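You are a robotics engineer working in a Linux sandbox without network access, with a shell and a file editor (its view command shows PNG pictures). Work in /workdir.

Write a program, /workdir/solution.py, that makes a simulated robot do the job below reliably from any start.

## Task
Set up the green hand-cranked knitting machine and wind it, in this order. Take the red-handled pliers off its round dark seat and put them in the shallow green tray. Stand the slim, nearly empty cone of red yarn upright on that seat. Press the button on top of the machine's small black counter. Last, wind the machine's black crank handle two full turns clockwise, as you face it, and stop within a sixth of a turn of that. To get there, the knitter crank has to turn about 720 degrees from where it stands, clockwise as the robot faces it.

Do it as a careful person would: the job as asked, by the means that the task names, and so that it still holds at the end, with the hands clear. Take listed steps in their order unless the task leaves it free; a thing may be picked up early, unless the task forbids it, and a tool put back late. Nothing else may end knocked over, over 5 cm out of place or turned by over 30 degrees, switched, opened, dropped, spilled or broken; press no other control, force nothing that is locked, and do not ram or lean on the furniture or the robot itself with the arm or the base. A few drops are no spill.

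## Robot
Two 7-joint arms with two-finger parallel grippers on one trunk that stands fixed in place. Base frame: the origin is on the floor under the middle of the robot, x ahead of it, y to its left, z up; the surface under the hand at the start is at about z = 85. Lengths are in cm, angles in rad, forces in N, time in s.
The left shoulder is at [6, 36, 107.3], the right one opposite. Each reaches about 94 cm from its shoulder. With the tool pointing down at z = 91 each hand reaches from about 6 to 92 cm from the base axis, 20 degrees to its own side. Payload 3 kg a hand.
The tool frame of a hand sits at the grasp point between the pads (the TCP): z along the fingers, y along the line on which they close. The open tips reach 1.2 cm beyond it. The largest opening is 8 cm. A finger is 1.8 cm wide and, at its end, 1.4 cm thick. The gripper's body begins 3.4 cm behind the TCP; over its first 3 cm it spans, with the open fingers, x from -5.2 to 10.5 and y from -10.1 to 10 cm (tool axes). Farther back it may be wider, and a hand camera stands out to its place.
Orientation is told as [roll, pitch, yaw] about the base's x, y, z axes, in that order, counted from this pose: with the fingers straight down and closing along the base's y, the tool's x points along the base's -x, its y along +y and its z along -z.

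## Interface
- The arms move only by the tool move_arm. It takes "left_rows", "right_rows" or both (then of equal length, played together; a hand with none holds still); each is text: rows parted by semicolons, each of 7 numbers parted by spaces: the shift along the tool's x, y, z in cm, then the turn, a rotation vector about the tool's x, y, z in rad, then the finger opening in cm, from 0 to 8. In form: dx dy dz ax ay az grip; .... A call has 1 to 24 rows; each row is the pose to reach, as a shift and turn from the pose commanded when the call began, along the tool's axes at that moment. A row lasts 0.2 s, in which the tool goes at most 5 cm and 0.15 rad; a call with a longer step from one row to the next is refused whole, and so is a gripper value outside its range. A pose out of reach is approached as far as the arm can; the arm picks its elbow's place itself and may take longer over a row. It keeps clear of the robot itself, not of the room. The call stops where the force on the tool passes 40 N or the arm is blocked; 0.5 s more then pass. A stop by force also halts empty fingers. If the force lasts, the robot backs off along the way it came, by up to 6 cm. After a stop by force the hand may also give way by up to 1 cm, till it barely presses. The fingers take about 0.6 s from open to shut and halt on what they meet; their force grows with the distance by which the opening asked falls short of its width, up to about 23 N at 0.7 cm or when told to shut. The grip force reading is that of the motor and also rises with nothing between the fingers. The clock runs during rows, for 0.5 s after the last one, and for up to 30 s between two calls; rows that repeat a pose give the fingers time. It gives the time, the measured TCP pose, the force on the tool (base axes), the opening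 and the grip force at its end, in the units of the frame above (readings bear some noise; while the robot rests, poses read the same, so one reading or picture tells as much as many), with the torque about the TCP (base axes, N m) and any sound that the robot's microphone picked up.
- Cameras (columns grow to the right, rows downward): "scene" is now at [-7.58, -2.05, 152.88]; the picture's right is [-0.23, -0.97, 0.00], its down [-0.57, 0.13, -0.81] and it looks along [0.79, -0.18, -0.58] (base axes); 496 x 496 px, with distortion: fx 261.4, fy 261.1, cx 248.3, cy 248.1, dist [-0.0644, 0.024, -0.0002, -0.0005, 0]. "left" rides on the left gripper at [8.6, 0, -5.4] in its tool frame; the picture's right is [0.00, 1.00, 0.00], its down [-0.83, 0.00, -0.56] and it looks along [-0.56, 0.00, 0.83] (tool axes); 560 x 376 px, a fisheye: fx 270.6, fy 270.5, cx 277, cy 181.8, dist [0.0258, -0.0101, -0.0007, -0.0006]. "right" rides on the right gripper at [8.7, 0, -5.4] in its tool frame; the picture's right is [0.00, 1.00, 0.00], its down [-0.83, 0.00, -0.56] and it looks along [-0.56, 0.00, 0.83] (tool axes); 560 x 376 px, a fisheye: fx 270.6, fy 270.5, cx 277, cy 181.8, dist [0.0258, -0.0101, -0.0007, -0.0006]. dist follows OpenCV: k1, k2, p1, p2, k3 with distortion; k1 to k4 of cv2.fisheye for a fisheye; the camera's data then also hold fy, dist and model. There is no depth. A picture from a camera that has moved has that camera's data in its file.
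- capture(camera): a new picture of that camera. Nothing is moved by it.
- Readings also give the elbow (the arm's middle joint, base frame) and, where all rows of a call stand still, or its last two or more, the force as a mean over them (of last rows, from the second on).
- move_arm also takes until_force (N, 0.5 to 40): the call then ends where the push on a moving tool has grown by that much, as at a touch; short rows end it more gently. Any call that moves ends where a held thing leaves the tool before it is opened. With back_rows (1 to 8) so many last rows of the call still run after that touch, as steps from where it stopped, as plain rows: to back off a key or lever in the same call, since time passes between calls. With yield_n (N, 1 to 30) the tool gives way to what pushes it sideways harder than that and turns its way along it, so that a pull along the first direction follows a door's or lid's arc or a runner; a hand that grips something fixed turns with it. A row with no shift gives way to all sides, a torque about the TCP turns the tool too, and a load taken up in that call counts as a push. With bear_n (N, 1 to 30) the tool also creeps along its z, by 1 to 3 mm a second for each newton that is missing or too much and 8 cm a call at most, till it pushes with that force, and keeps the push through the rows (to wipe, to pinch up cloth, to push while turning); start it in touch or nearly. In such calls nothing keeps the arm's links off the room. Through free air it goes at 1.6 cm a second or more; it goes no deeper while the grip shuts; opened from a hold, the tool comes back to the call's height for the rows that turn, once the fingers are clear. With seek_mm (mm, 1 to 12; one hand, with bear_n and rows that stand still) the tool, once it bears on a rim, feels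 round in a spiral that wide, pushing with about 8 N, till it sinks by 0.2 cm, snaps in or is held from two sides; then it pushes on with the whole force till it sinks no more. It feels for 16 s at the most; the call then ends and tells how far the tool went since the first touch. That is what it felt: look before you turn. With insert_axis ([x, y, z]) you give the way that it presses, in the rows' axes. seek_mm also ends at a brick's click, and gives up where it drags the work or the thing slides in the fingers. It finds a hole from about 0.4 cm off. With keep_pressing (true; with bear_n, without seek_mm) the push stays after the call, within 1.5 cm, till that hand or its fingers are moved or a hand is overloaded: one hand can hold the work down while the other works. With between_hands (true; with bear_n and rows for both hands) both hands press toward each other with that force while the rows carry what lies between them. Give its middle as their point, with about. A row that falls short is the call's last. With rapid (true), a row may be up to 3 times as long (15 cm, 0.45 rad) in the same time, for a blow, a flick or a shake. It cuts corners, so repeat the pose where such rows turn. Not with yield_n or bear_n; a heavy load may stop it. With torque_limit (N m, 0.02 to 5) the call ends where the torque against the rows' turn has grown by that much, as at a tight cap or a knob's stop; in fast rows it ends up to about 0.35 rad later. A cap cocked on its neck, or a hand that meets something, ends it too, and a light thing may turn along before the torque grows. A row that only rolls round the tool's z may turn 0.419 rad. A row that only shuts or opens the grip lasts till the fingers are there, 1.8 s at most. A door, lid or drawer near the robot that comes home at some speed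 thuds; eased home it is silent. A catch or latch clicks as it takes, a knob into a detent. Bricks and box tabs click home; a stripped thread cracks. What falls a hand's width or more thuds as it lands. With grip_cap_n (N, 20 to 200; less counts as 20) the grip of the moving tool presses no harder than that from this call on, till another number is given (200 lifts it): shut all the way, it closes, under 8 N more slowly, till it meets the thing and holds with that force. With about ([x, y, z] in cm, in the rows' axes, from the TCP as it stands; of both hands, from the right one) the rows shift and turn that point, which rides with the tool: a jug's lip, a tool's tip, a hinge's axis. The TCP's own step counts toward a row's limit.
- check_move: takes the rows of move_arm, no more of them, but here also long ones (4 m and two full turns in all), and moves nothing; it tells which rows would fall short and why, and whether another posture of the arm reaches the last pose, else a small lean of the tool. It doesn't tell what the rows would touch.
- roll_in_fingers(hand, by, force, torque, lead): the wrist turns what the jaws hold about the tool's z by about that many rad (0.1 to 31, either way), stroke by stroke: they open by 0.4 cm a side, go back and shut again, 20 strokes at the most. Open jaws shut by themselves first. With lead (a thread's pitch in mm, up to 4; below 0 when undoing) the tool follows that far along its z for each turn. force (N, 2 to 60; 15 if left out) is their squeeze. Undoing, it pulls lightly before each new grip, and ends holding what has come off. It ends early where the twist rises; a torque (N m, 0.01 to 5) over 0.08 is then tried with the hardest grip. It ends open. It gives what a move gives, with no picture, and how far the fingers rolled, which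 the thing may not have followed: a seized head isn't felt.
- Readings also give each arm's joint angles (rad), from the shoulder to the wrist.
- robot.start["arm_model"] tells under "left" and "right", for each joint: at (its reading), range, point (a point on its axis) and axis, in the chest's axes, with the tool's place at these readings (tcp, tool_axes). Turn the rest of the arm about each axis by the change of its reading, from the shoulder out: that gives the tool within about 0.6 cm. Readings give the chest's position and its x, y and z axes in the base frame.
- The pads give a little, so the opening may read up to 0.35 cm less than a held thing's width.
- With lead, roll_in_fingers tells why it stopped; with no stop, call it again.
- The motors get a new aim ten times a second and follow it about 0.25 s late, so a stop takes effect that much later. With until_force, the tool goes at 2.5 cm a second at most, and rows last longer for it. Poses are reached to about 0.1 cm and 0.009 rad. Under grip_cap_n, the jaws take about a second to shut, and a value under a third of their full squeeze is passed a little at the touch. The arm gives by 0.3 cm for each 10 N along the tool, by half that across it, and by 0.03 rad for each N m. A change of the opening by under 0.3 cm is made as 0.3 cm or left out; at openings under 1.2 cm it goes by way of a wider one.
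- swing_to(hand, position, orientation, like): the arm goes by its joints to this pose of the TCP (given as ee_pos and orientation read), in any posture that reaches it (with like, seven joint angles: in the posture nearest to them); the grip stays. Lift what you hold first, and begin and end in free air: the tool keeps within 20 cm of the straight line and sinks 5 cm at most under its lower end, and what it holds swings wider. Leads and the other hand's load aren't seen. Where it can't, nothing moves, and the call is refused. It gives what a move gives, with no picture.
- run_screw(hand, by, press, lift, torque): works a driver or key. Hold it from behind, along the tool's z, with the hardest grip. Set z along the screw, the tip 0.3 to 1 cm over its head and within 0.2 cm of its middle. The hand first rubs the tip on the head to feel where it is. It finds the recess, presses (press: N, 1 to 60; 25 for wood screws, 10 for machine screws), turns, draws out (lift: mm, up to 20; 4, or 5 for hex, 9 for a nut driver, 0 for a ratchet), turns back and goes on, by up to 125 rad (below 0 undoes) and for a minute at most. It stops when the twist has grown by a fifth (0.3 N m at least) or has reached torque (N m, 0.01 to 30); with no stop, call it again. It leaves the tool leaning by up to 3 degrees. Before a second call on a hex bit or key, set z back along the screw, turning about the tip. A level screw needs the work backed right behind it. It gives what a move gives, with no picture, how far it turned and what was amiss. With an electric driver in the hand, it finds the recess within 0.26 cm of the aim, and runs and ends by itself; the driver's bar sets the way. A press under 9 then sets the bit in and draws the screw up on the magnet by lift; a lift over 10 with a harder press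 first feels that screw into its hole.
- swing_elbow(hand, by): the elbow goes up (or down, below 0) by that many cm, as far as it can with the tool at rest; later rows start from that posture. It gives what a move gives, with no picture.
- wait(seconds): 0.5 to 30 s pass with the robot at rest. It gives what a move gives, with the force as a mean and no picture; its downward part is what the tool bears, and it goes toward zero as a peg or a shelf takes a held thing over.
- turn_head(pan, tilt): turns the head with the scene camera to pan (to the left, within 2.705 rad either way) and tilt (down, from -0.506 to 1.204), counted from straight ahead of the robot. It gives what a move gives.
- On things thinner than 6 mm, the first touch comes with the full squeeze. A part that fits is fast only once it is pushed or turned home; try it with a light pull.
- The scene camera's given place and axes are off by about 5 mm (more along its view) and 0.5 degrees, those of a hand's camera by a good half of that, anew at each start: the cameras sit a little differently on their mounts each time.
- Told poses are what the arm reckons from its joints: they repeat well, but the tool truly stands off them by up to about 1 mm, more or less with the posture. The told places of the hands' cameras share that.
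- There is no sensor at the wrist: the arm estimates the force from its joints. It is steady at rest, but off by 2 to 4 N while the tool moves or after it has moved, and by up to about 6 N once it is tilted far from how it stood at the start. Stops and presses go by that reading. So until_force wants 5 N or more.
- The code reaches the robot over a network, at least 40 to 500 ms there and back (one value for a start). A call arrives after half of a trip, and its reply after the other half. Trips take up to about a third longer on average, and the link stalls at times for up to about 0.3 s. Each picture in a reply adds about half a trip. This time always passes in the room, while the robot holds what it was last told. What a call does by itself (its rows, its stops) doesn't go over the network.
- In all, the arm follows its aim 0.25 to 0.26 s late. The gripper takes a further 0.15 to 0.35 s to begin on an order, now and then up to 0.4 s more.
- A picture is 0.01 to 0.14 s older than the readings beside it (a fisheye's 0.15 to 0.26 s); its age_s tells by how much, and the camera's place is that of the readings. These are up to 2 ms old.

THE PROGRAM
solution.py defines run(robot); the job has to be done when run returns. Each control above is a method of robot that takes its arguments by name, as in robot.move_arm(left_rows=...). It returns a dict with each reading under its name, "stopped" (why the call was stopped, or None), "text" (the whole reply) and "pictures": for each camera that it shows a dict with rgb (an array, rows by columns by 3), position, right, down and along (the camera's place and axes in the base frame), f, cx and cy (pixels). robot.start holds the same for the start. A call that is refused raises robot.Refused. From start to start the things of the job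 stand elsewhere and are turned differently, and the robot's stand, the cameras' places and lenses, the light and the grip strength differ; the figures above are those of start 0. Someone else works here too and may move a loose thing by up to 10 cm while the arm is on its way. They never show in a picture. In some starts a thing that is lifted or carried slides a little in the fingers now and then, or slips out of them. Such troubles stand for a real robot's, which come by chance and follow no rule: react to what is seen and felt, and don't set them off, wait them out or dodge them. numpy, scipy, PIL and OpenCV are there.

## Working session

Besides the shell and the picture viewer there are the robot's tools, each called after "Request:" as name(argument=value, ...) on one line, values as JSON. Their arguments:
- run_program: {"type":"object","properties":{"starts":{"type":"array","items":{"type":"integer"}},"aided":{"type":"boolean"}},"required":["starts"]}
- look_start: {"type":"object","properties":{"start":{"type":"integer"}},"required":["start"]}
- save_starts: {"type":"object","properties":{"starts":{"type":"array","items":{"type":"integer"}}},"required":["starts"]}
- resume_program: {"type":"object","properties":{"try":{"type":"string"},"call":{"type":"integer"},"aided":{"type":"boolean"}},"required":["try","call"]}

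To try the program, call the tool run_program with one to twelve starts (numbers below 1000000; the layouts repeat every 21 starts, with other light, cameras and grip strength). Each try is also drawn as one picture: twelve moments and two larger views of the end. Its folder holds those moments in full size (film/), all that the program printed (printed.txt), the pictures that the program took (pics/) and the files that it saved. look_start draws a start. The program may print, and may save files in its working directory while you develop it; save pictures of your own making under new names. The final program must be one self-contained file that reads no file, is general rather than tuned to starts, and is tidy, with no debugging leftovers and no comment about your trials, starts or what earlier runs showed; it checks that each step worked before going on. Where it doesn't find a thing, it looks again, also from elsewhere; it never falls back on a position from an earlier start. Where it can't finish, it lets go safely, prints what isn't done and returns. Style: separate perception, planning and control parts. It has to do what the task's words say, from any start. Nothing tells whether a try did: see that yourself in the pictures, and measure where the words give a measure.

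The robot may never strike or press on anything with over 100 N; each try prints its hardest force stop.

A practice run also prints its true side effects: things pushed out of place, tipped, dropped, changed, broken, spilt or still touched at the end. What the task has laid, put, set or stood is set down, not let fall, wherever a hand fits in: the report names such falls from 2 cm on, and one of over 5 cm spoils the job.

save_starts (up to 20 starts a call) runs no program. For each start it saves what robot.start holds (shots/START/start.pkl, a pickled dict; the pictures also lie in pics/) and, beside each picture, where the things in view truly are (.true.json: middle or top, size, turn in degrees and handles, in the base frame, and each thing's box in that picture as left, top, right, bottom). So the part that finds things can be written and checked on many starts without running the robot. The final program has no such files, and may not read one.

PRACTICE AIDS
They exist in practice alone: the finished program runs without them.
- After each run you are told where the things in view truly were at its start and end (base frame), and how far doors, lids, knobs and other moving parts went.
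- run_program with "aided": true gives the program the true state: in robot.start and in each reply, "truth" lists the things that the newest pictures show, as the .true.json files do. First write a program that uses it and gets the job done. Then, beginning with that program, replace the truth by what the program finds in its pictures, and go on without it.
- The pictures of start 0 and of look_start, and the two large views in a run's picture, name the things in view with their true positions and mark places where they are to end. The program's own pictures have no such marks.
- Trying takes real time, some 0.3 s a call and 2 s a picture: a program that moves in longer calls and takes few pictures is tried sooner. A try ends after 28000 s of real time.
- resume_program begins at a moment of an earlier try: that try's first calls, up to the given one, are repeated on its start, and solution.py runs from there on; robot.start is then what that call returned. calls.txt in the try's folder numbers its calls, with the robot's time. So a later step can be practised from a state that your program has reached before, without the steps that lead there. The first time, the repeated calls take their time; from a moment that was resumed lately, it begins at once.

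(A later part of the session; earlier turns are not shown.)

View /tmp/show.png

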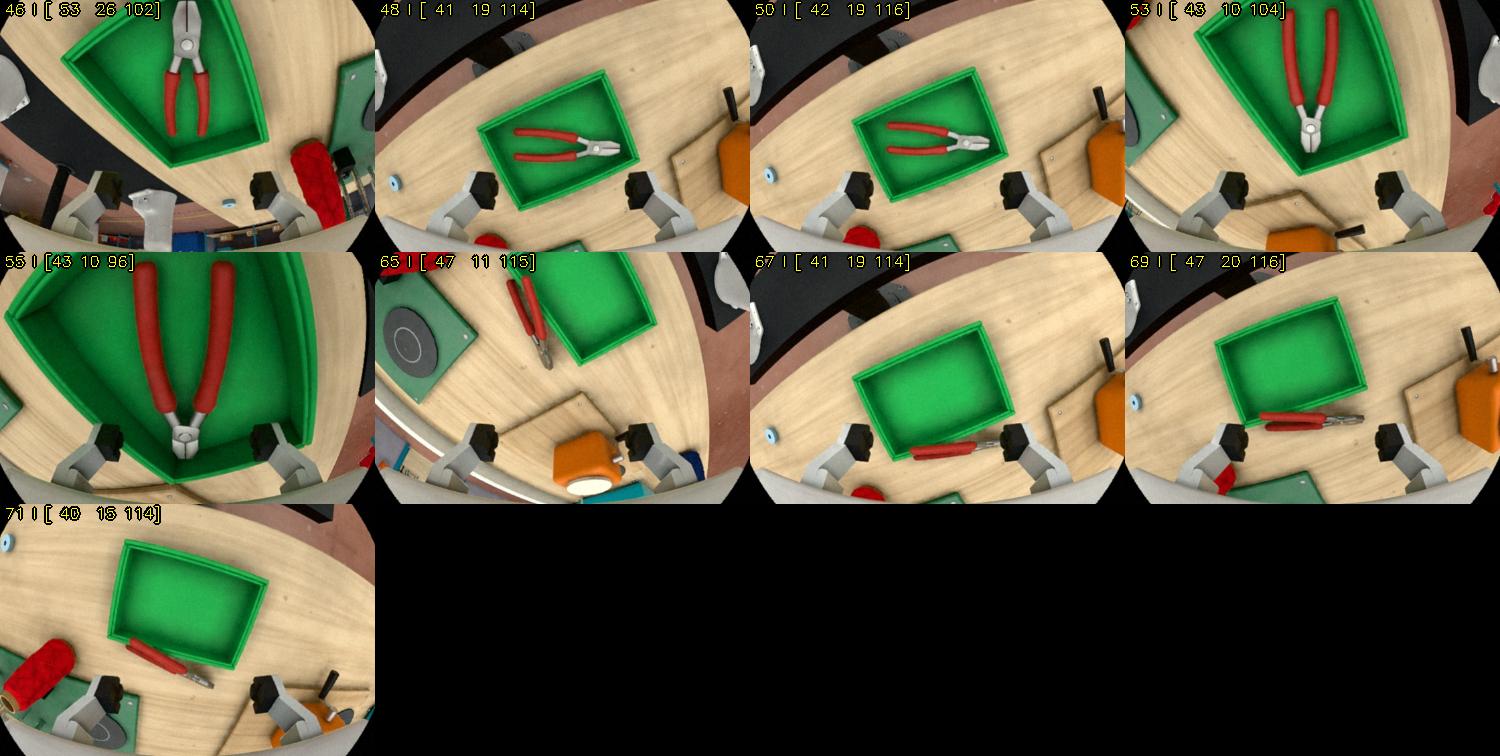

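```bash
cd /workdir && ls && wc -l src/*.py && cat build.sh && cat src/a_geometry.py
```

```text
build.sh
dev
old
pics
runs
shots
solution.py
src
start0
   219 src/a_geometry.py
   477 src/b_percept.py
   788 src/c_plan.py
   159 src/d_control.py
   432 src/e_job.py
  2075 total
#!/bin/bash
cd /workdir
python - "$@" <<'P'
import glob,sys
parts=[open(f).read().strip('\n') for f in sorted(glob.glob('src/*.py'))+sys.argv[1:]]
open('solution.py','w').write('\n\n\n'.join(parts)+'\n')
P
python -c "import ast;ast.parse(open('solution.py').read())" && wc -l solution.py
"""Set up the hand-cranked knitting machine and wind it.

Pliers from the seat into the tray, the yarn cone onto the seat, the counter's
button pressed, the crank wound two turns clockwise.

Parts: geometry and shapes, perception, planning, control, and the job itself.
Lengths are in cm, angles in rad, forces in N; places are in the base frame.
"""
import itertools
from dataclasses import dataclass, replace
from functools import partial

import cv2
import numpy as np
from scipy.spatial.distance import cdist
from scipy.spatial.transform import Rotation

# =============================================================================
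# Geometry and shapes
# =============================================================================

X, Y, Z = np.eye(3)
HANDS = ("left", "right")
OTHER = {"left": "right", "right": "left"}
FINGERS_DOWN = np.diag([-1.0, 1.0, -1.0])


def unit(v):
    v = np.asarray(v, float)
    return v / np.maximum(np.linalg.norm(v, axis=-1, keepdims=True), 1e-9)


def wrap(angle):
    return (angle + np.pi) % (2 * np.pi) - np.pi


def turn(axis, angle):
    """Rotation matrices about the x, y or z axis (0, 1, 2); angle may be an array."""
    angle = np.asarray(angle, float)
    i, j = (axis + 1) % 3, (axis + 2) % 3
    m = np.zeros(angle.shape + (3, 3))
    m[..., axis, axis] = 1
    m[..., i, i] = m[..., j, j] = np.cos(angle)
    m[..., j, i] = np.sin(angle)
    m[..., i, j] = -m[..., j, i]
    return m


def rotvec(matrix):
    return Rotation.from_matrix(matrix).as_rotvec()


def rotation(vector):
    return Rotation.from_rotvec(vector).as_matrix()


def axes_from(z, x):
    """The frame with this z axis whose x axis is nearest to x."""
    z = unit(z)
    x = unit(x - z * np.dot(z, x))
    return np.column_stack([x, np.cross(z, x), z])


def bearing(v):
    return np.arctan2(v[1], v[0])


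class Pose:
    """A place p and axes R."""

    def __init__(self, p=(0, 0, 0), R=np.eye(3)):
        self.p, self.R = np.array(p, float), R

    @classmethod
    def flat(cls, x, y, z, yaw):
        return cls((x, y, z), turn(2, yaw))

    def __call__(self, points):
        return np.asarray(points, float) @ self.R.T + self.p

    def __mul__(self, other):
        return Pose(self(other.p), self.R @ other.R)

    def local(self, points):
        return (np.asarray(points, float) - self.p) @ self.R

    def inverse(self):
        return Pose(-self.p @ self.R, self.R.T)

    def moved(self, shift):
        return Pose(self.p + shift, self.R)

    def backed(self, distance):
        return self.moved(-distance * self.R[:, 2])

    def distance(self, other):
        return np.linalg.norm(self.p - other.p)

    def angle(self, other):
        return np.linalg.norm(rotvec(self.R.T @ other.R))

    @property
    def yaw(self):
        return bearing(self.R[:, 0])


def box(low, high):
    return np.array(list(itertools.product(*zip(low, high))), float)


def rings(profile, centre=(0, 0), count=24):
    """Points of a body of revolution about z, from (height, radius) pairs."""
    a = np.linspace(0, 2 * np.pi, count, endpoint=False)
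    return np.vstack([np.column_stack([centre[0] + r * np.cos(a), centre[1] + r * np.sin(a),
                                       np.full(count, z)]) for z, r in profile])


def beads(start, end, count, radius):
    """Spheres (x, y, z, radius) along a line."""
    return np.column_stack([np.linspace(start, end, count), np.full(count, radius)])


BENCH_Z = 85.0

# The machine, from the point of the bench under the seat's middle: x to its back, y to its left.
PLATE = ((-14.7, -44.7, 0.0), (15.8, 10.7, 1.5))
SEAT_RADIUS, SEAT_TOP = 8.4, 2.1
COUNTER = ((-14.0, -16.85, 1.5), (-10.0, -10.15, 5.8))
BUTTON = np.array([-12.0, -13.5, 7.1])
HEAD_AXIS = (1.0, -27.0)
HEAD_DRUMS = ((0.0, 20.0, 12.0), (19.0, 24.0, 12.0), (24.0, 36.0, 9.5))  # low, high, radius
GEARBOX = ((-17.0, -31.5, 13.0), (-6.0, -22.5, 23.5))
MAST = ((14.0, -14.0, 0.0), (14.0, -14.0, 51.0), (0.0, 0.0, 51.0))
CRANK_AXIS = (-27.0, 18.5)  # y, z
CRANK_RADIUS = 7.0
HANDLE_END, HANDLE_ROOT, HANDLE_RADIUS = -23.0, -16.2, 1.05

# What is built in beside it, in the same axes: the yarn winder on its board, and the next workplace.
BOARD = ((-22.7, 33.0, 0.0), (7.0, 80.0, 1.8))
WINDER = ((-20.3, 43.7, 0.0), (-5.7, 57.3, 15.5))
WINDER_CRANK = ((-21.0, 50.5, 8.0), (-28.0, 50.5, 5.0))
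NEIGHBOUR_Y = 60.0
FRONT_STRIP_X = -36.0  # before this lie the bench's edge and odds and ends

# The tray, from the middle of its underside, x along its long side.
TRAY_OUTER, TRAY_INNER, TRAY_FLOOR, TRAY_RIM = (10.65, 7.65), (9.5, 6.5), 0.4, 3.5

# The cone, from the middle of its foot: (height, radius).
CONE_YARN = ((0.95, 3.15), (2.4, 3.85), (15.3, 2.58), (16.05, 2.2))
CONE_TUBE = ((16.3, 1.65), (17.4, 1.6))
CONE_FOOT = ((0.0, 3.05), (1.3, 3.35))
CONE_HEIGHT, CONE_BALANCE, CONE_BORE = 17.4, 7.8, 1.35
CONE_TAPER = 0.19  # by which it narrows for each cm upward

# The pliers, from their middle, x toward the jaws. They are two halves on a pin.
PLIERS_HANDLE = ((0.9, 1.48, 0.0, 0.88), (-1.2, 1.83, -0.05, 0.73),  # x, y, z, radius
                 (-4.5, 2.09, -0.14, 0.66), (-8.05, 2.03, -0.2, 0.64))
PLIERS_HEAD = ((2.2, 1.2), (7.0, 1.2), (8.65, 0.65))  # x, half width
PLIERS_PIN = 4.45
PLIERS_RISE = 0.8  # of their middle over what they lie on


def pliers_half(side, spread):
    """The pose of the half whose handle lies to a side (1 or -1), with the handles spread by an angle."""
    return Pose(PLIERS_PIN * X, turn(2, -side * spread / 2)) * Pose(-PLIERS_PIN * X)


def handle_point(angle, x):
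    """A point of the crank handle's axis; the angle runs clockwise from the bottom."""
    return np.array([x, CRANK_AXIS[0] + CRANK_RADIUS * np.sin(angle),
                     CRANK_AXIS[1] - CRANK_RADIUS * np.cos(angle)])


def crank_angle(point):
    """The angle at which the crank's handle is nearest to a point in the machine's axes."""
    return np.arctan2(point[1] - CRANK_AXIS[0], CRANK_AXIS[1] - point[2])


def cone_radius(height):
    return np.interp(height, *zip(*(CONE_YARN + CONE_TUBE)))


def upright(cone):
    return cone.R[2, 2] > np.cos(0.45)


def surface_under(points, machine, tray=None):
    """Height of the seat, plate, board, tray floor or bench at some places."""
    places = machine.local(points)[..., :2]
    on_seat = np.linalg.norm(places, axis=-1) < SEAT_RADIUS
    on_plate, on_board = (((places > low[:2]) & (places < high[:2])).all(-1) for low, high in (PLATE, BOARD))
    in_tray = tray is not None and (np.abs(tray.local(points)[..., :2]) < TRAY_INNER).all(-1)
    return machine.p[2] + np.select([on_seat, on_plate, on_board, in_tray],
                                    [SEAT_TOP, PLATE[1][2], BOARD[1][2], TRAY_FLOOR])


def standing_cone(x, y, machine):
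    return Pose((x, y, surface_under((x, y, 0), machine)))


def lying_cone(x, y, yaw, machine):
    """The cone at rest on its side, with its centre of mass over a place and its top toward a bearing."""
    heights = np.linspace(CONE_YARN[1][0], CONE_YARN[2][0], 27)[:, None]
    radii, round_it = cone_radius(heights), np.linspace(-1, 1, 9)
    skin = np.stack(np.broadcast_arrays(heights - CONE_BALANCE, radii * np.sin(round_it), 0.0), -1)
    needs = (surface_under(Pose.flat(x, y, 0, yaw)(skin), machine) + radii * np.cos(round_it)).max(1)
    slopes = np.linspace(-0.4, 0.4, 81)
    levels = (needs[:, None] - slopes * (heights - CONE_BALANCE)).max(0)
    tilt = np.pi / 2 - np.arctan(slopes[levels.argmin()])
    return Pose((x, y, levels.min()), turn(2, yaw) @ turn(1, tilt)) * Pose(-CONE_BALANCE * Z)


def propped_cone(x, y, yaw, tilt, machine):
    """The cone on the edge of its foot, tilted toward a bearing, with its centre of mass over a place."""
    cone = Pose((x, y, 0), turn(2, yaw) @ turn(1, tilt)) * Pose(-CONE_BALANCE * Z)
    if upright(cone):
        cone = cone * Pose(R=turn(2, -yaw))
    skin = cone(rings(CONE_FOOT + CONE_YARN))
    return cone.moved((surface_under(skin, machine) - skin[:, 2]).max() * Z)
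```

```bash
cd /workdir && sed -n 1,420p src/b_percept.py
```

```text
# =============================================================================
# Perception: colour classes, and shape models fitted to their silhouettes
# =============================================================================

def ramp(value, no, yes):
    return np.clip((value - no) / (yes - no), 0, 1)


def likeness(rgb, colour):
    """How much each pixel looks like a colour class, from 0 to 1."""
    r, g, b = np.moveaxis(rgb.astype(np.float32) + 4, -1, 0)
    high, low = np.maximum(np.maximum(r, g), b), np.minimum(np.minimum(r, g), b)
    if colour == "enamel":
        terms = ramp(r / g, 0.92, 0.76), ramp(b / g, 1.02, 0.92), ramp(b / g, 0.45, 0.58), ramp(g, 35, 60)
    elif colour == "tray":
        terms = ramp(r / g, 0.75, 0.5), ramp(b / g, 0.72, 0.6), ramp(g, 25, 45)
    elif colour == "yarn":
        terms = ramp(g / r, 0.5, 0.2), ramp(b / r, 0.5, 0.3), ramp(r, 35, 60)
    elif colour == "red":
        terms = ramp(g / r, 0.72, 0.48), ramp((g - b) / r, 0.22, 0.13), ramp(r, 35, 60)
    elif colour == "grip":
        terms = likeness(rgb, "red"), ramp(g / r, 0.1, 0.17)
    elif colour == "steel":
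        terms = ramp(low / high, 0.74, 0.86), 0.45 + 0.55 * ramp(high, 85, 135)
    elif colour == "seat":
        terms = (ramp(low / high, 0.72, 0.86),)
    elif colour == "grey":
        terms = (ramp(low / high - high / 770, 0.56, 0.66),)
    elif colour == "black":
        terms = ramp(high, 105, 65), ramp(high - low, 36, 20)
    else:
        raise ValueError(colour)
    return np.minimum.reduce(terms)


class View:
    """A picture with its camera; for a hand's camera also the tool's pose and opening."""

    def __init__(self, picture, tool=None, gap=8.0):
        self.rgb, self.tool, self.gap = np.ascontiguousarray(picture["rgb"]), tool, gap
        self.camera = Pose(picture["position"],
                           axes_from(np.array(picture["along"]), np.array(picture["right"])))
        self.focal = np.array([picture["f"], picture.get("fy", picture["f"])])
        self.centre = np.array([picture["cx"], picture["cy"]])
        self.dist = np.array(picture["dist"], float)
        self.fisheye = picture["model"] == "fisheye"

    def pixels(self, points):
        """Where points show in the picture, and whether they can be seen there."""
        x, y, z = np.moveaxis(self.camera.local(points), -1, 0)
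        off_axis = np.arctan2(np.hypot(x, y), z)
        if self.fisheye:
            scale = np.polyval([*self.dist[3::-1], 1], off_axis ** 2) * off_axis / (np.hypot(x, y) + 1e-9)
            u, v = x * scale, y * scale
        else:
            k1, k2, p1, p2, k3 = self.dist
            x, y = x / np.maximum(z, 1e-3), y / np.maximum(z, 1e-3)
            r2 = np.minimum(x * x + y * y, 9)
            scale = 1 + r2 * (k1 + r2 * (k2 + r2 * k3))
            u = x * scale + 2 * p1 * x * y + p2 * (r2 + 2 * x * x)
            v = y * scale + 2 * p2 * x * y + p1 * (r2 + 2 * y * y)
        uv = np.stack([u, v], -1) * self.focal + self.centre
        seen = (off_axis < 1.0) & (uv > 1).all(-1) & (uv < np.array(self.rgb.shape[1::-1]) - 2).all(-1)
        if self.tool is not None:
            seen &= ~self._behind_hand(points)
        return uv, seen

    def shows(self, points):
        """Whether most of some points can be seen."""
        return self.pixels(points)[1].mean() > 0.6

    def _behind_hand(self, points):
        """Whether the own fingers or gripper body cover the way to these points."""
        eye = self.tool.local(self.camera.p)
        ray = self.tool.local(points) - eye
        covered = np.zeros(ray.shape[:-1], bool)
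        for face in (2.3, 1.1, 0.0, -1.1):
            reach = (face - eye[0]) / np.minimum(ray[..., 0], -1e-6)
            y, z = np.abs(eye[1] + reach * ray[..., 1]), eye[2] + reach * ray[..., 2]
            covered |= (z < -3.1) & (y < 11)
            if face < 2:
                out = y - self.gap / 2
                covered |= (z < 1.5) & (out > -0.3) & (out < 1.5 + 0.5 * np.maximum(-z, 0))
        return covered

    def sample(self, points):
        """The picture's colours at a grid of points, and which of them are seen."""
        uv, seen = self.pixels(points)
        uv = np.clip(uv, -10, 5000).astype(np.float32)
        return cv2.remap(self.rgb, uv[..., 0], uv[..., 1], cv2.INTER_LINEAR), seen

    def blobs(self, colour, height, least, join=0.0, hidden=()):
        """Patches of a colour as they would lie at a height, largest first, each as its points."""
        cell = 0.5
        xs, ys = np.meshgrid(np.arange(15, 125, cell), np.arange(-95, 105, cell), indexing="ij")
        grid = np.stack([xs, ys, np.full_like(xs, height)], -1)
        rgb, seen = self.sample(grid)
        mask = ((likeness(rgb, colour) > 0.5) & seen).astype(np.uint8)
        for solid in hidden:
            rays = solid - self.camera.p
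            shade = self.camera.p + rays * (height - self.camera.p[2]) / np.minimum(rays[:, 2:], -0.5)
            corners = ((shade[:, 1::-1] - grid[0, 0, 1::-1]) / cell).astype(np.int32)
            cv2.fillConvexPoly(mask, cv2.convexHull(corners), 0)
        if join:
            lumps = cv2.dilate(mask, np.ones((int(join / cell),) * 2, np.uint8))
        else:
            lumps = mask = cv2.morphologyEx(mask, cv2.MORPH_OPEN, np.ones((5, 5), np.uint8))
        count, labels = cv2.connectedComponents(lumps)
        patches = [grid[(labels == i) & (mask > 0)] for i in range(1, count)]
        return sorted((p for p in patches if len(p) * cell ** 2 >= least), key=len, reverse=True)


class Window:
    """The surroundings of a point, redrawn as a distortion-free picture to paint models into.

    Nothing is known of what lies behind the hidden solids, or behind pixels of the covering colours.
    """

    def __init__(self, view, middle, radius, size=220, hidden=(), covering=()):
        way = middle - view.camera.p
        self.camera = Pose(view.camera.p, axes_from(way, view.camera.R[:, 0]))
        half_angle = np.arcsin(min(radius / np.linalg.norm(way), 0.85))
        self.size, self.focal = size, size / 2 / np.tan(half_angle)
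        u, v = (np.indices((size, size))[::-1] - size / 2) / self.focal
        self.rgb, self.seen = view.sample(self.camera(np.stack([u, v, np.ones_like(u)], -1)))
        self.seen &= self.paint([(solid, None) for solid in hidden])[0] == 0
        for colour in covering:
            cover = (likeness(self.rgb, colour) > 0.5).astype(np.uint8)
            cover = cv2.morphologyEx(cover, cv2.MORPH_OPEN, np.ones((3, 3)))
            self.seen &= cv2.dilate(cover, np.ones((3, 3))) == 0
        self._votes = {}

    def paint(self, parts):
        """An image of colour numbers, from 1, and those colours; later parts cover earlier ones."""
        image, colours = np.zeros((self.size, self.size), np.uint8), list(dict.fromkeys(c for _, c in parts))
        for points, colour in parts:
            local = self.camera.local(points)
            uv = local[:, :2] / np.maximum(local[:, 2:], 1.0) * self.focal + self.size / 2
            hull = cv2.convexHull(np.round(uv * 16).astype(np.int32))
            cv2.fillConvexPoly(image, hull, colours.index(colour) + 1, shift=4)
        return image, colours

    def votes(self, colour):
        """Per pixel: 1 for this colour, -1 against it, 0 where nothing is known."""
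        if colour not in self._votes:
            votes = np.zeros(self.seen.shape) if colour is None else 2 * likeness(self.rgb, colour) - 1
            self._votes[colour] = (votes * self.seen).astype(np.float32)
        return self._votes[colour]

    def score(self, parts):
        image, colours = self.paint(parts)
        return sum(self.votes(colour)[image == number].sum() for number, colour in enumerate(colours, 1))

    def agreement(self, parts, colour):
        """Overlap over union of model and picture for one colour, and the share of the model seen."""
        image, colours = self.paint(parts)
        model, shown = image == colours.index(colour) + 1, self.votes(colour) > 0
        near = cv2.dilate(model.astype(np.uint8), np.ones((self.size // 8,) * 2, np.uint8)) > 0
        union = ((model & self.seen) | (shown & near)).sum()
        return (model & shown).sum() / max(union, 1), (model & self.seen).sum() / max(model.sum(), 1)


def climb(score, start, steps, halvings=5):
    """Pattern search for the values that maximise a score."""
    best, steps = np.array(start, float), np.array(steps, float)
    top = score(best)
    for _ in range(halvings):
        for _ in range(12):
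            before = best
            for move in np.vstack([np.diag(steps), -np.diag(steps)]):
                if move.any() and (value := score(best + move)) > top:
                    best, top = best + move, value
            if best is before:
                break
            if (value := score(2 * best - before)) > top:
                best, top = 2 * best - before, value
        steps = steps / 2
    return best, top


def placed(pose, parts):
    return [(pose(points), colour) for points, colour in parts]


def maximise(score, guesses, steps, tries=4):
    """The values that score highest, searched from the best of some guesses."""
    guesses = sorted(guesses, key=score, reverse=True)[:tries]
    rough = max((climb(score, guess, steps, 2) for guess in guesses), key=lambda found: found[1])
    return climb(score, rough[0], np.array(steps) / 2)[0]


def fit(window, parts, pose_of, guesses, steps, tries=4):
    """The pose at which a rigid model best matches a window."""
    return pose_of(*maximise(lambda values: window.score(placed(pose_of(*values), parts)), guesses, steps, tries))


def convincing(window, pose, parts, colour, overlap, share=0.35):
    found, seen = window.agreement(placed(pose, parts), colour)
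    return found > overlap and seen > share


def pliers_half_parts(side):
    ball = rings([(-0.9, 0.45), (-0.5, 0.87), (0, 1), (0.5, 0.87), (0.9, 0.45)], count=8)
    knots = [ball * r + (x, side * y, z) for x, y, z, r in PLIERS_HANDLE]
    jaw_top = np.array([(x, -side * y, 0.4) for x, w in PLIERS_HEAD for y in (0, w)])
    return [(jaw_top, "steel")] + [(np.vstack(pair), "red") for pair in zip(knots, knots[1:])]


def pliers_parts(spread):
    return [part for side, parts in PLIERS_HALVES.items() for part in placed(pliers_half(side, spread), parts)]


COUNTER_PARTS = [(box(*COUNTER), "black")]
MACHINE_PARTS = [(box(*PLATE), "enamel"),
                 (rings([(PLATE[1][2], SEAT_RADIUS), (SEAT_TOP, SEAT_RADIUS)]), "seat"), *COUNTER_PARTS]
TRAY_PARTS = [(np.vstack([box((*-np.array(TRAY_OUTER), TRAY_RIM - 0.6), (*TRAY_OUTER, TRAY_RIM)),
                          box((*(-0.5 - np.array(TRAY_INNER)), 0), (*(0.5 + np.array(TRAY_INNER)), 0))]), "tray")]
CONE_PARTS = [(rings(CONE_YARN), "yarn"), (rings(CONE_TUBE), None), (rings(CONE_FOOT), None)]
PLIERS_HALVES = {side: pliers_half_parts(side) for side in (1, -1)}


def cone_cover(cone):
    """What the cone hides, with a margin; nothing if its place is unknown."""
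    return [] if cone is None else [cone(rings([(-0.5, 4.8), (CONE_HEIGHT + 0.7, 3.2)]))]


def pliers_cover(pliers):
    if pliers is None:
        return []
    return [pliers(box((2.5, -1.7, -0.7), (9.2, 1.7, 0.7))), pliers(box((-9.4, -3.2, -1.0), (2.5, 3.2, 1.0)))]


def head_cover(machine):
    """What the machine's head, legs and crank hide."""
    sweep = [handle_point(a, x) for a in np.arange(0, 6.3, 0.5) for x in (HANDLE_END - 1, HANDLE_ROOT)]
    return [machine(rings([(1.6, 11.5), (24, 13), (36, 9)], HEAD_AXIS)), machine(np.array(sweep))]


def find_machine(view):
    """The machine's pose from a picture that shows most of its base plate, or None."""
    for patch in view.blobs("enamel", BENCH_Z + PLATE[1][2], 300, join=3)[:2]:
        middle = np.median(patch, axis=0)
        window = Window(view, middle, 55, size=130)
        guesses = [(middle[0] + dx, middle[1] + dy, yaw)
                   for dx in range(-24, 9, 4) for dy in range(4, 33, 4) for yaw in (-0.4, -0.2, 0, 0.2, 0.4)]
        rough = fit(window, MACHINE_PARTS, lambda x, y, yaw: Pose.flat(x, y, BENCH_Z, yaw), guesses, (2, 2, 0.06))
        if machine := refine_machine(view, rough):
            return machine
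    return None


def refine_machine(view, guess, hidden=()):
    """The machine's pose near a guess, from its plate, seat and counter, or None."""
    window = Window(view, guess((0, -14, 2)), 34, size=340, hidden=[*head_cover(guess), *hidden])
    machine = fit(window, MACHINE_PARTS, lambda x, y, yaw: Pose.flat(x, y, guess.p[2], yaw),
                  [(*guess.p[:2], guess.yaw)], (0.8, 0.8, 0.02))
    return machine if convincing(window, machine, MACHINE_PARTS, "enamel", 0.65, 0.15) else None


def find_button(view, machine):
    """The top of the button, from the counter's outline, or None."""
    window = Window(view, machine(BUTTON - 2 * Z), 8)
    pose = fit(window, COUNTER_PARTS, lambda x, y: machine.moved((x, y, 0)), [(0, 0)], (0.4, 0.4))
    good = convincing(window, pose, COUNTER_PARTS, "black", 0.6, 0.7) and pose.distance(machine) < 1.5
    return pose(BUTTON) if good else None


def find_crank(view, machine):
    """The crank's angle, clockwise from the bottom, or None."""
    rod = rings([(HANDLE_END, HANDLE_RADIUS), (HANDLE_ROOT, 0.9 * HANDLE_RADIUS)])[:, ::-1]
    window = Window(view, machine(((HANDLE_END + HANDLE_ROOT) / 2, *CRANK_AXIS)), 11,
                    hidden=[machine(box(np.array(COUNTER[0]) - 0.5, np.array(COUNTER[1]) + (0.5, 0.5, 1.3)))])

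    def pose_of(angle):
        return machine * Pose(handle_point(angle, 0))

    handle = fit(window, [(rod, "black")], pose_of, np.arange(0, 6.28, 0.07)[:, None], (0.04,))
    return crank_angle(machine.local(handle.p)) if convincing(window, handle, [(rod, "black")], "black", 0.45) else None


def find_tray(view, guess=None):
    """The tray's pose, or None; with a guess, only near that. Things may cover much of it."""
    if guess is not None:
        searches = [(guess.p + TRAY_RIM * Z, [(*guess.p[:2], guess.yaw)])]
    else:
        middles = [np.median(patch, axis=0) for patch in view.blobs("tray", BENCH_Z + TRAY_RIM, 40, join=6)[:3]]
        searches = [(m, list(itertools.product(m[0] + np.arange(-6, 7, 3), m[1] + np.arange(-6, 7, 3),
                                               np.arange(0, 3.1, 0.26)))) for m in middles]
    for middle, guesses in searches:
        window = Window(view, middle, 19, size=300, covering=("red", "grey", "black"))
        tray = fit(window, TRAY_PARTS, lambda x, y, yaw: Pose.flat(x, y, BENCH_Z, yaw), guesses, (1.5, 1.5, 0.1), 16)
        if convincing(window, tray, TRAY_PARTS, "tray", 0.86, 0.25):
            return tray
    return None


@dataclass
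class Sighting:
    """The pliers' pose and spread as fitted to a window."""
    window: Window
    pose: Pose
    spread: float

    def convinces(self, overlap):
        return convincing(self.window, self.pose, pliers_parts(self.spread), "red", overlap, 0.5)

    def agrees(self, other):
        return self.pose.distance(other.pose) < 4 and self.pose.angle(other.pose) < 0.5

    def parallax(self, other):
        return np.linalg.norm(unit(self.window.camera.p - self.pose.p) - unit(other.window.camera.p - self.pose.p))


def find_pliers(view, machine, tray=None, cone=None, guess=None):
    """A sighting of the pliers, taken to lie level, or None. They are looked for near a guess first."""
    hidden = cone_cover(cone)
    if guess is not None:
        window = Window(view, guess(-X), 12, size=320, hidden=hidden)
        found = fit_level_pliers(window, machine, tray, guess(-3.5 * X), [guess.yaw])
        if found.pose.distance(guess) < 1.5 and found.convinces(0.6):
            return found
    for patch in view.blobs("grip", machine.p[2] + 2, 4, join=4, hidden=hidden)[:6]:
        if np.ptp(patch, axis=0).max() > 24:
            continue
        level = surface_under(patch.mean(0), machine, tray) + PLIERS_RISE
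        ray = patch.mean(0) - view.camera.p
        middle = view.camera.p + ray * (level - view.camera.p[2]) / ray[2]
        window = Window(view, middle, 15, size=320, hidden=hidden)
        found = fit_level_pliers(window, machine, tray, middle, np.arange(0, 6.28, 0.2))
        if found.convinces(0.4):
            return found
    return None


def track_pliers(view, pose, spread, cone=None):
    """A sighting of pliers that lie nearly as they were seen before, or None."""
    found = shift_pliers(Window(view, pose(-X), 12, size=320, hidden=cone_cover(cone)), pose, [(0, 0, 0, spread)])
    return found if found.pose.distance(pose) < 1.5 and found.convinces(0.55) else None


def shift_pliers(window, pose, guesses):
    """Fit the pliers at a given height and lean. A guess is a shift in x and y, a turn and the spread."""
    def pose_of(x, y, yaw):
        return Pose(pose(-3.5 * X) + (x, y, 0), turn(2, yaw) @ pose.R) * Pose(3.5 * X)

    def score(values):
        return window.score(placed(pose_of(*values[:3]), pliers_parts(abs(values[3]))))

    *values, spread = maximise(score, guesses, (0.8, 0.8, 0.1, 0.08), 6)
    return Sighting(window, pose_of(*values), abs(spread))


def fit_level_pliers(window, machine, tray, handles, yaws):
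    """Pliers that lie on the bench, plate, seat or tray, with their handles' middle near a point."""
    def laid(pose, support):
        return pose.moved((surface_under(support, machine, tray) + PLIERS_RISE - pose.p[2]) * Z)

    rough = shift_pliers(window, laid(Pose(handles + 3.5 * X), handles),
                         [(0, 0, yaw, spread) for yaw in yaws for spread in (0, 0.2, 0.4)])
    return shift_pliers(window, laid(rough.pose, rough.pose(X)), [(0, 0, 0, rough.spread)])


def surely_level(sighting, machine):
    """Whether pliers lie well on the machine's plate, where nothing can prop them up."""
    outline = machine.local(sighting.pose(np.vstack([points for points, _ in pliers_parts(sighting.spread)])))
    on_plate = all(surface_under(sighting.pose(x * X), machine) > machine.p[2] for x in (-2, 4))
    by_counter = (np.abs(outline - BUTTON)[:, :2] < (3, 4.5)).all(1).any()
    return on_plate and not by_counter and sighting.convinces(0.66)


def fit_leaning_pliers(sightings, machine, tray):
    """From level sightings made from different places, the pliers as they truly lie, level or propped up."""
    level, windows = sightings[0], [sighting.window for sighting in sightings]
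    handles = level.pose * Pose(-3.5 * X)

    def pose_of(values):
        return handles * Pose(values[:3], rotation(values[3:6])) * Pose(3.5 * X)

    def score(values):
        pose = pose_of(values)
        parts, ends = placed(pose, pliers_parts(abs(values[6]))), pose([(-8, -2, 0), (-8, 2, 0), (0, 0, 0), (8, 0, 0)])
        sunk = np.maximum(surface_under(ends, machine, tray) + 0.1 - ends[:, 2], 0).sum()
        return sum(window.score(parts) for window in windows) - 1000 * sunk

    rising = unit(handles.local(level.window.camera.p))
    guesses = [(*rise * rising, roll, pitch, 0, level.spread) for rise in (0, 1.2, 2.4, 3.6)
               for roll in (0, -0.4, 0.4, -0.9, 0.9) for pitch in (0, -0.25, 0.25)]
    values = maximise(score, guesses, (0.6, 0.6, 0.6, 0.15, 0.08, 0.06, 0.06), 8)
    if values[2] < 0.9 and abs(values[3]) < 0.22 and abs(values[4]) < 0.09:
        return level
    return Sighting(level.window, pose_of(values), abs(values[6]))


def cone_parts(window, cone):
    """The yarn, and over it the bare end of the tube that faces the camera."""
    yarn, top, foot = CONE_PARTS
    eye = cone.local(window.camera.p)[2]
    return [yarn, top] if eye > CONE_TUBE[0][0] else [yarn, foot] if eye < CONE_YARN[0][0] else [yarn]


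def cone_score(window, cone):
    return window.score(placed(cone, cone_parts(window, cone)))


def fit_cone(window, pose_of, guesses, steps):
    return pose_of(*maximise(lambda values: cone_score(window, pose_of(*values)), guesses, steps))


def convincing_cone(window, cone, overlap, share):
    return convincing(window, cone, cone_parts(window, cone), "yarn", overlap, share)


def fit_resting_cone(window, machine, places):
    """The cone as it stands, lies or leans near some places; the plainer poses go first where the match is close."""
    def tipped(x, y, ahead, aside):
        return propped_cone(x, y, np.arctan2(aside, ahead), min(np.hypot(ahead, aside), 1.35), machine)

    places, yaws = [place[:2] for place in places], np.arange(0, 6.28, 0.3)
    found = []
    for handicap, pose_of, guesses, steps in (
```

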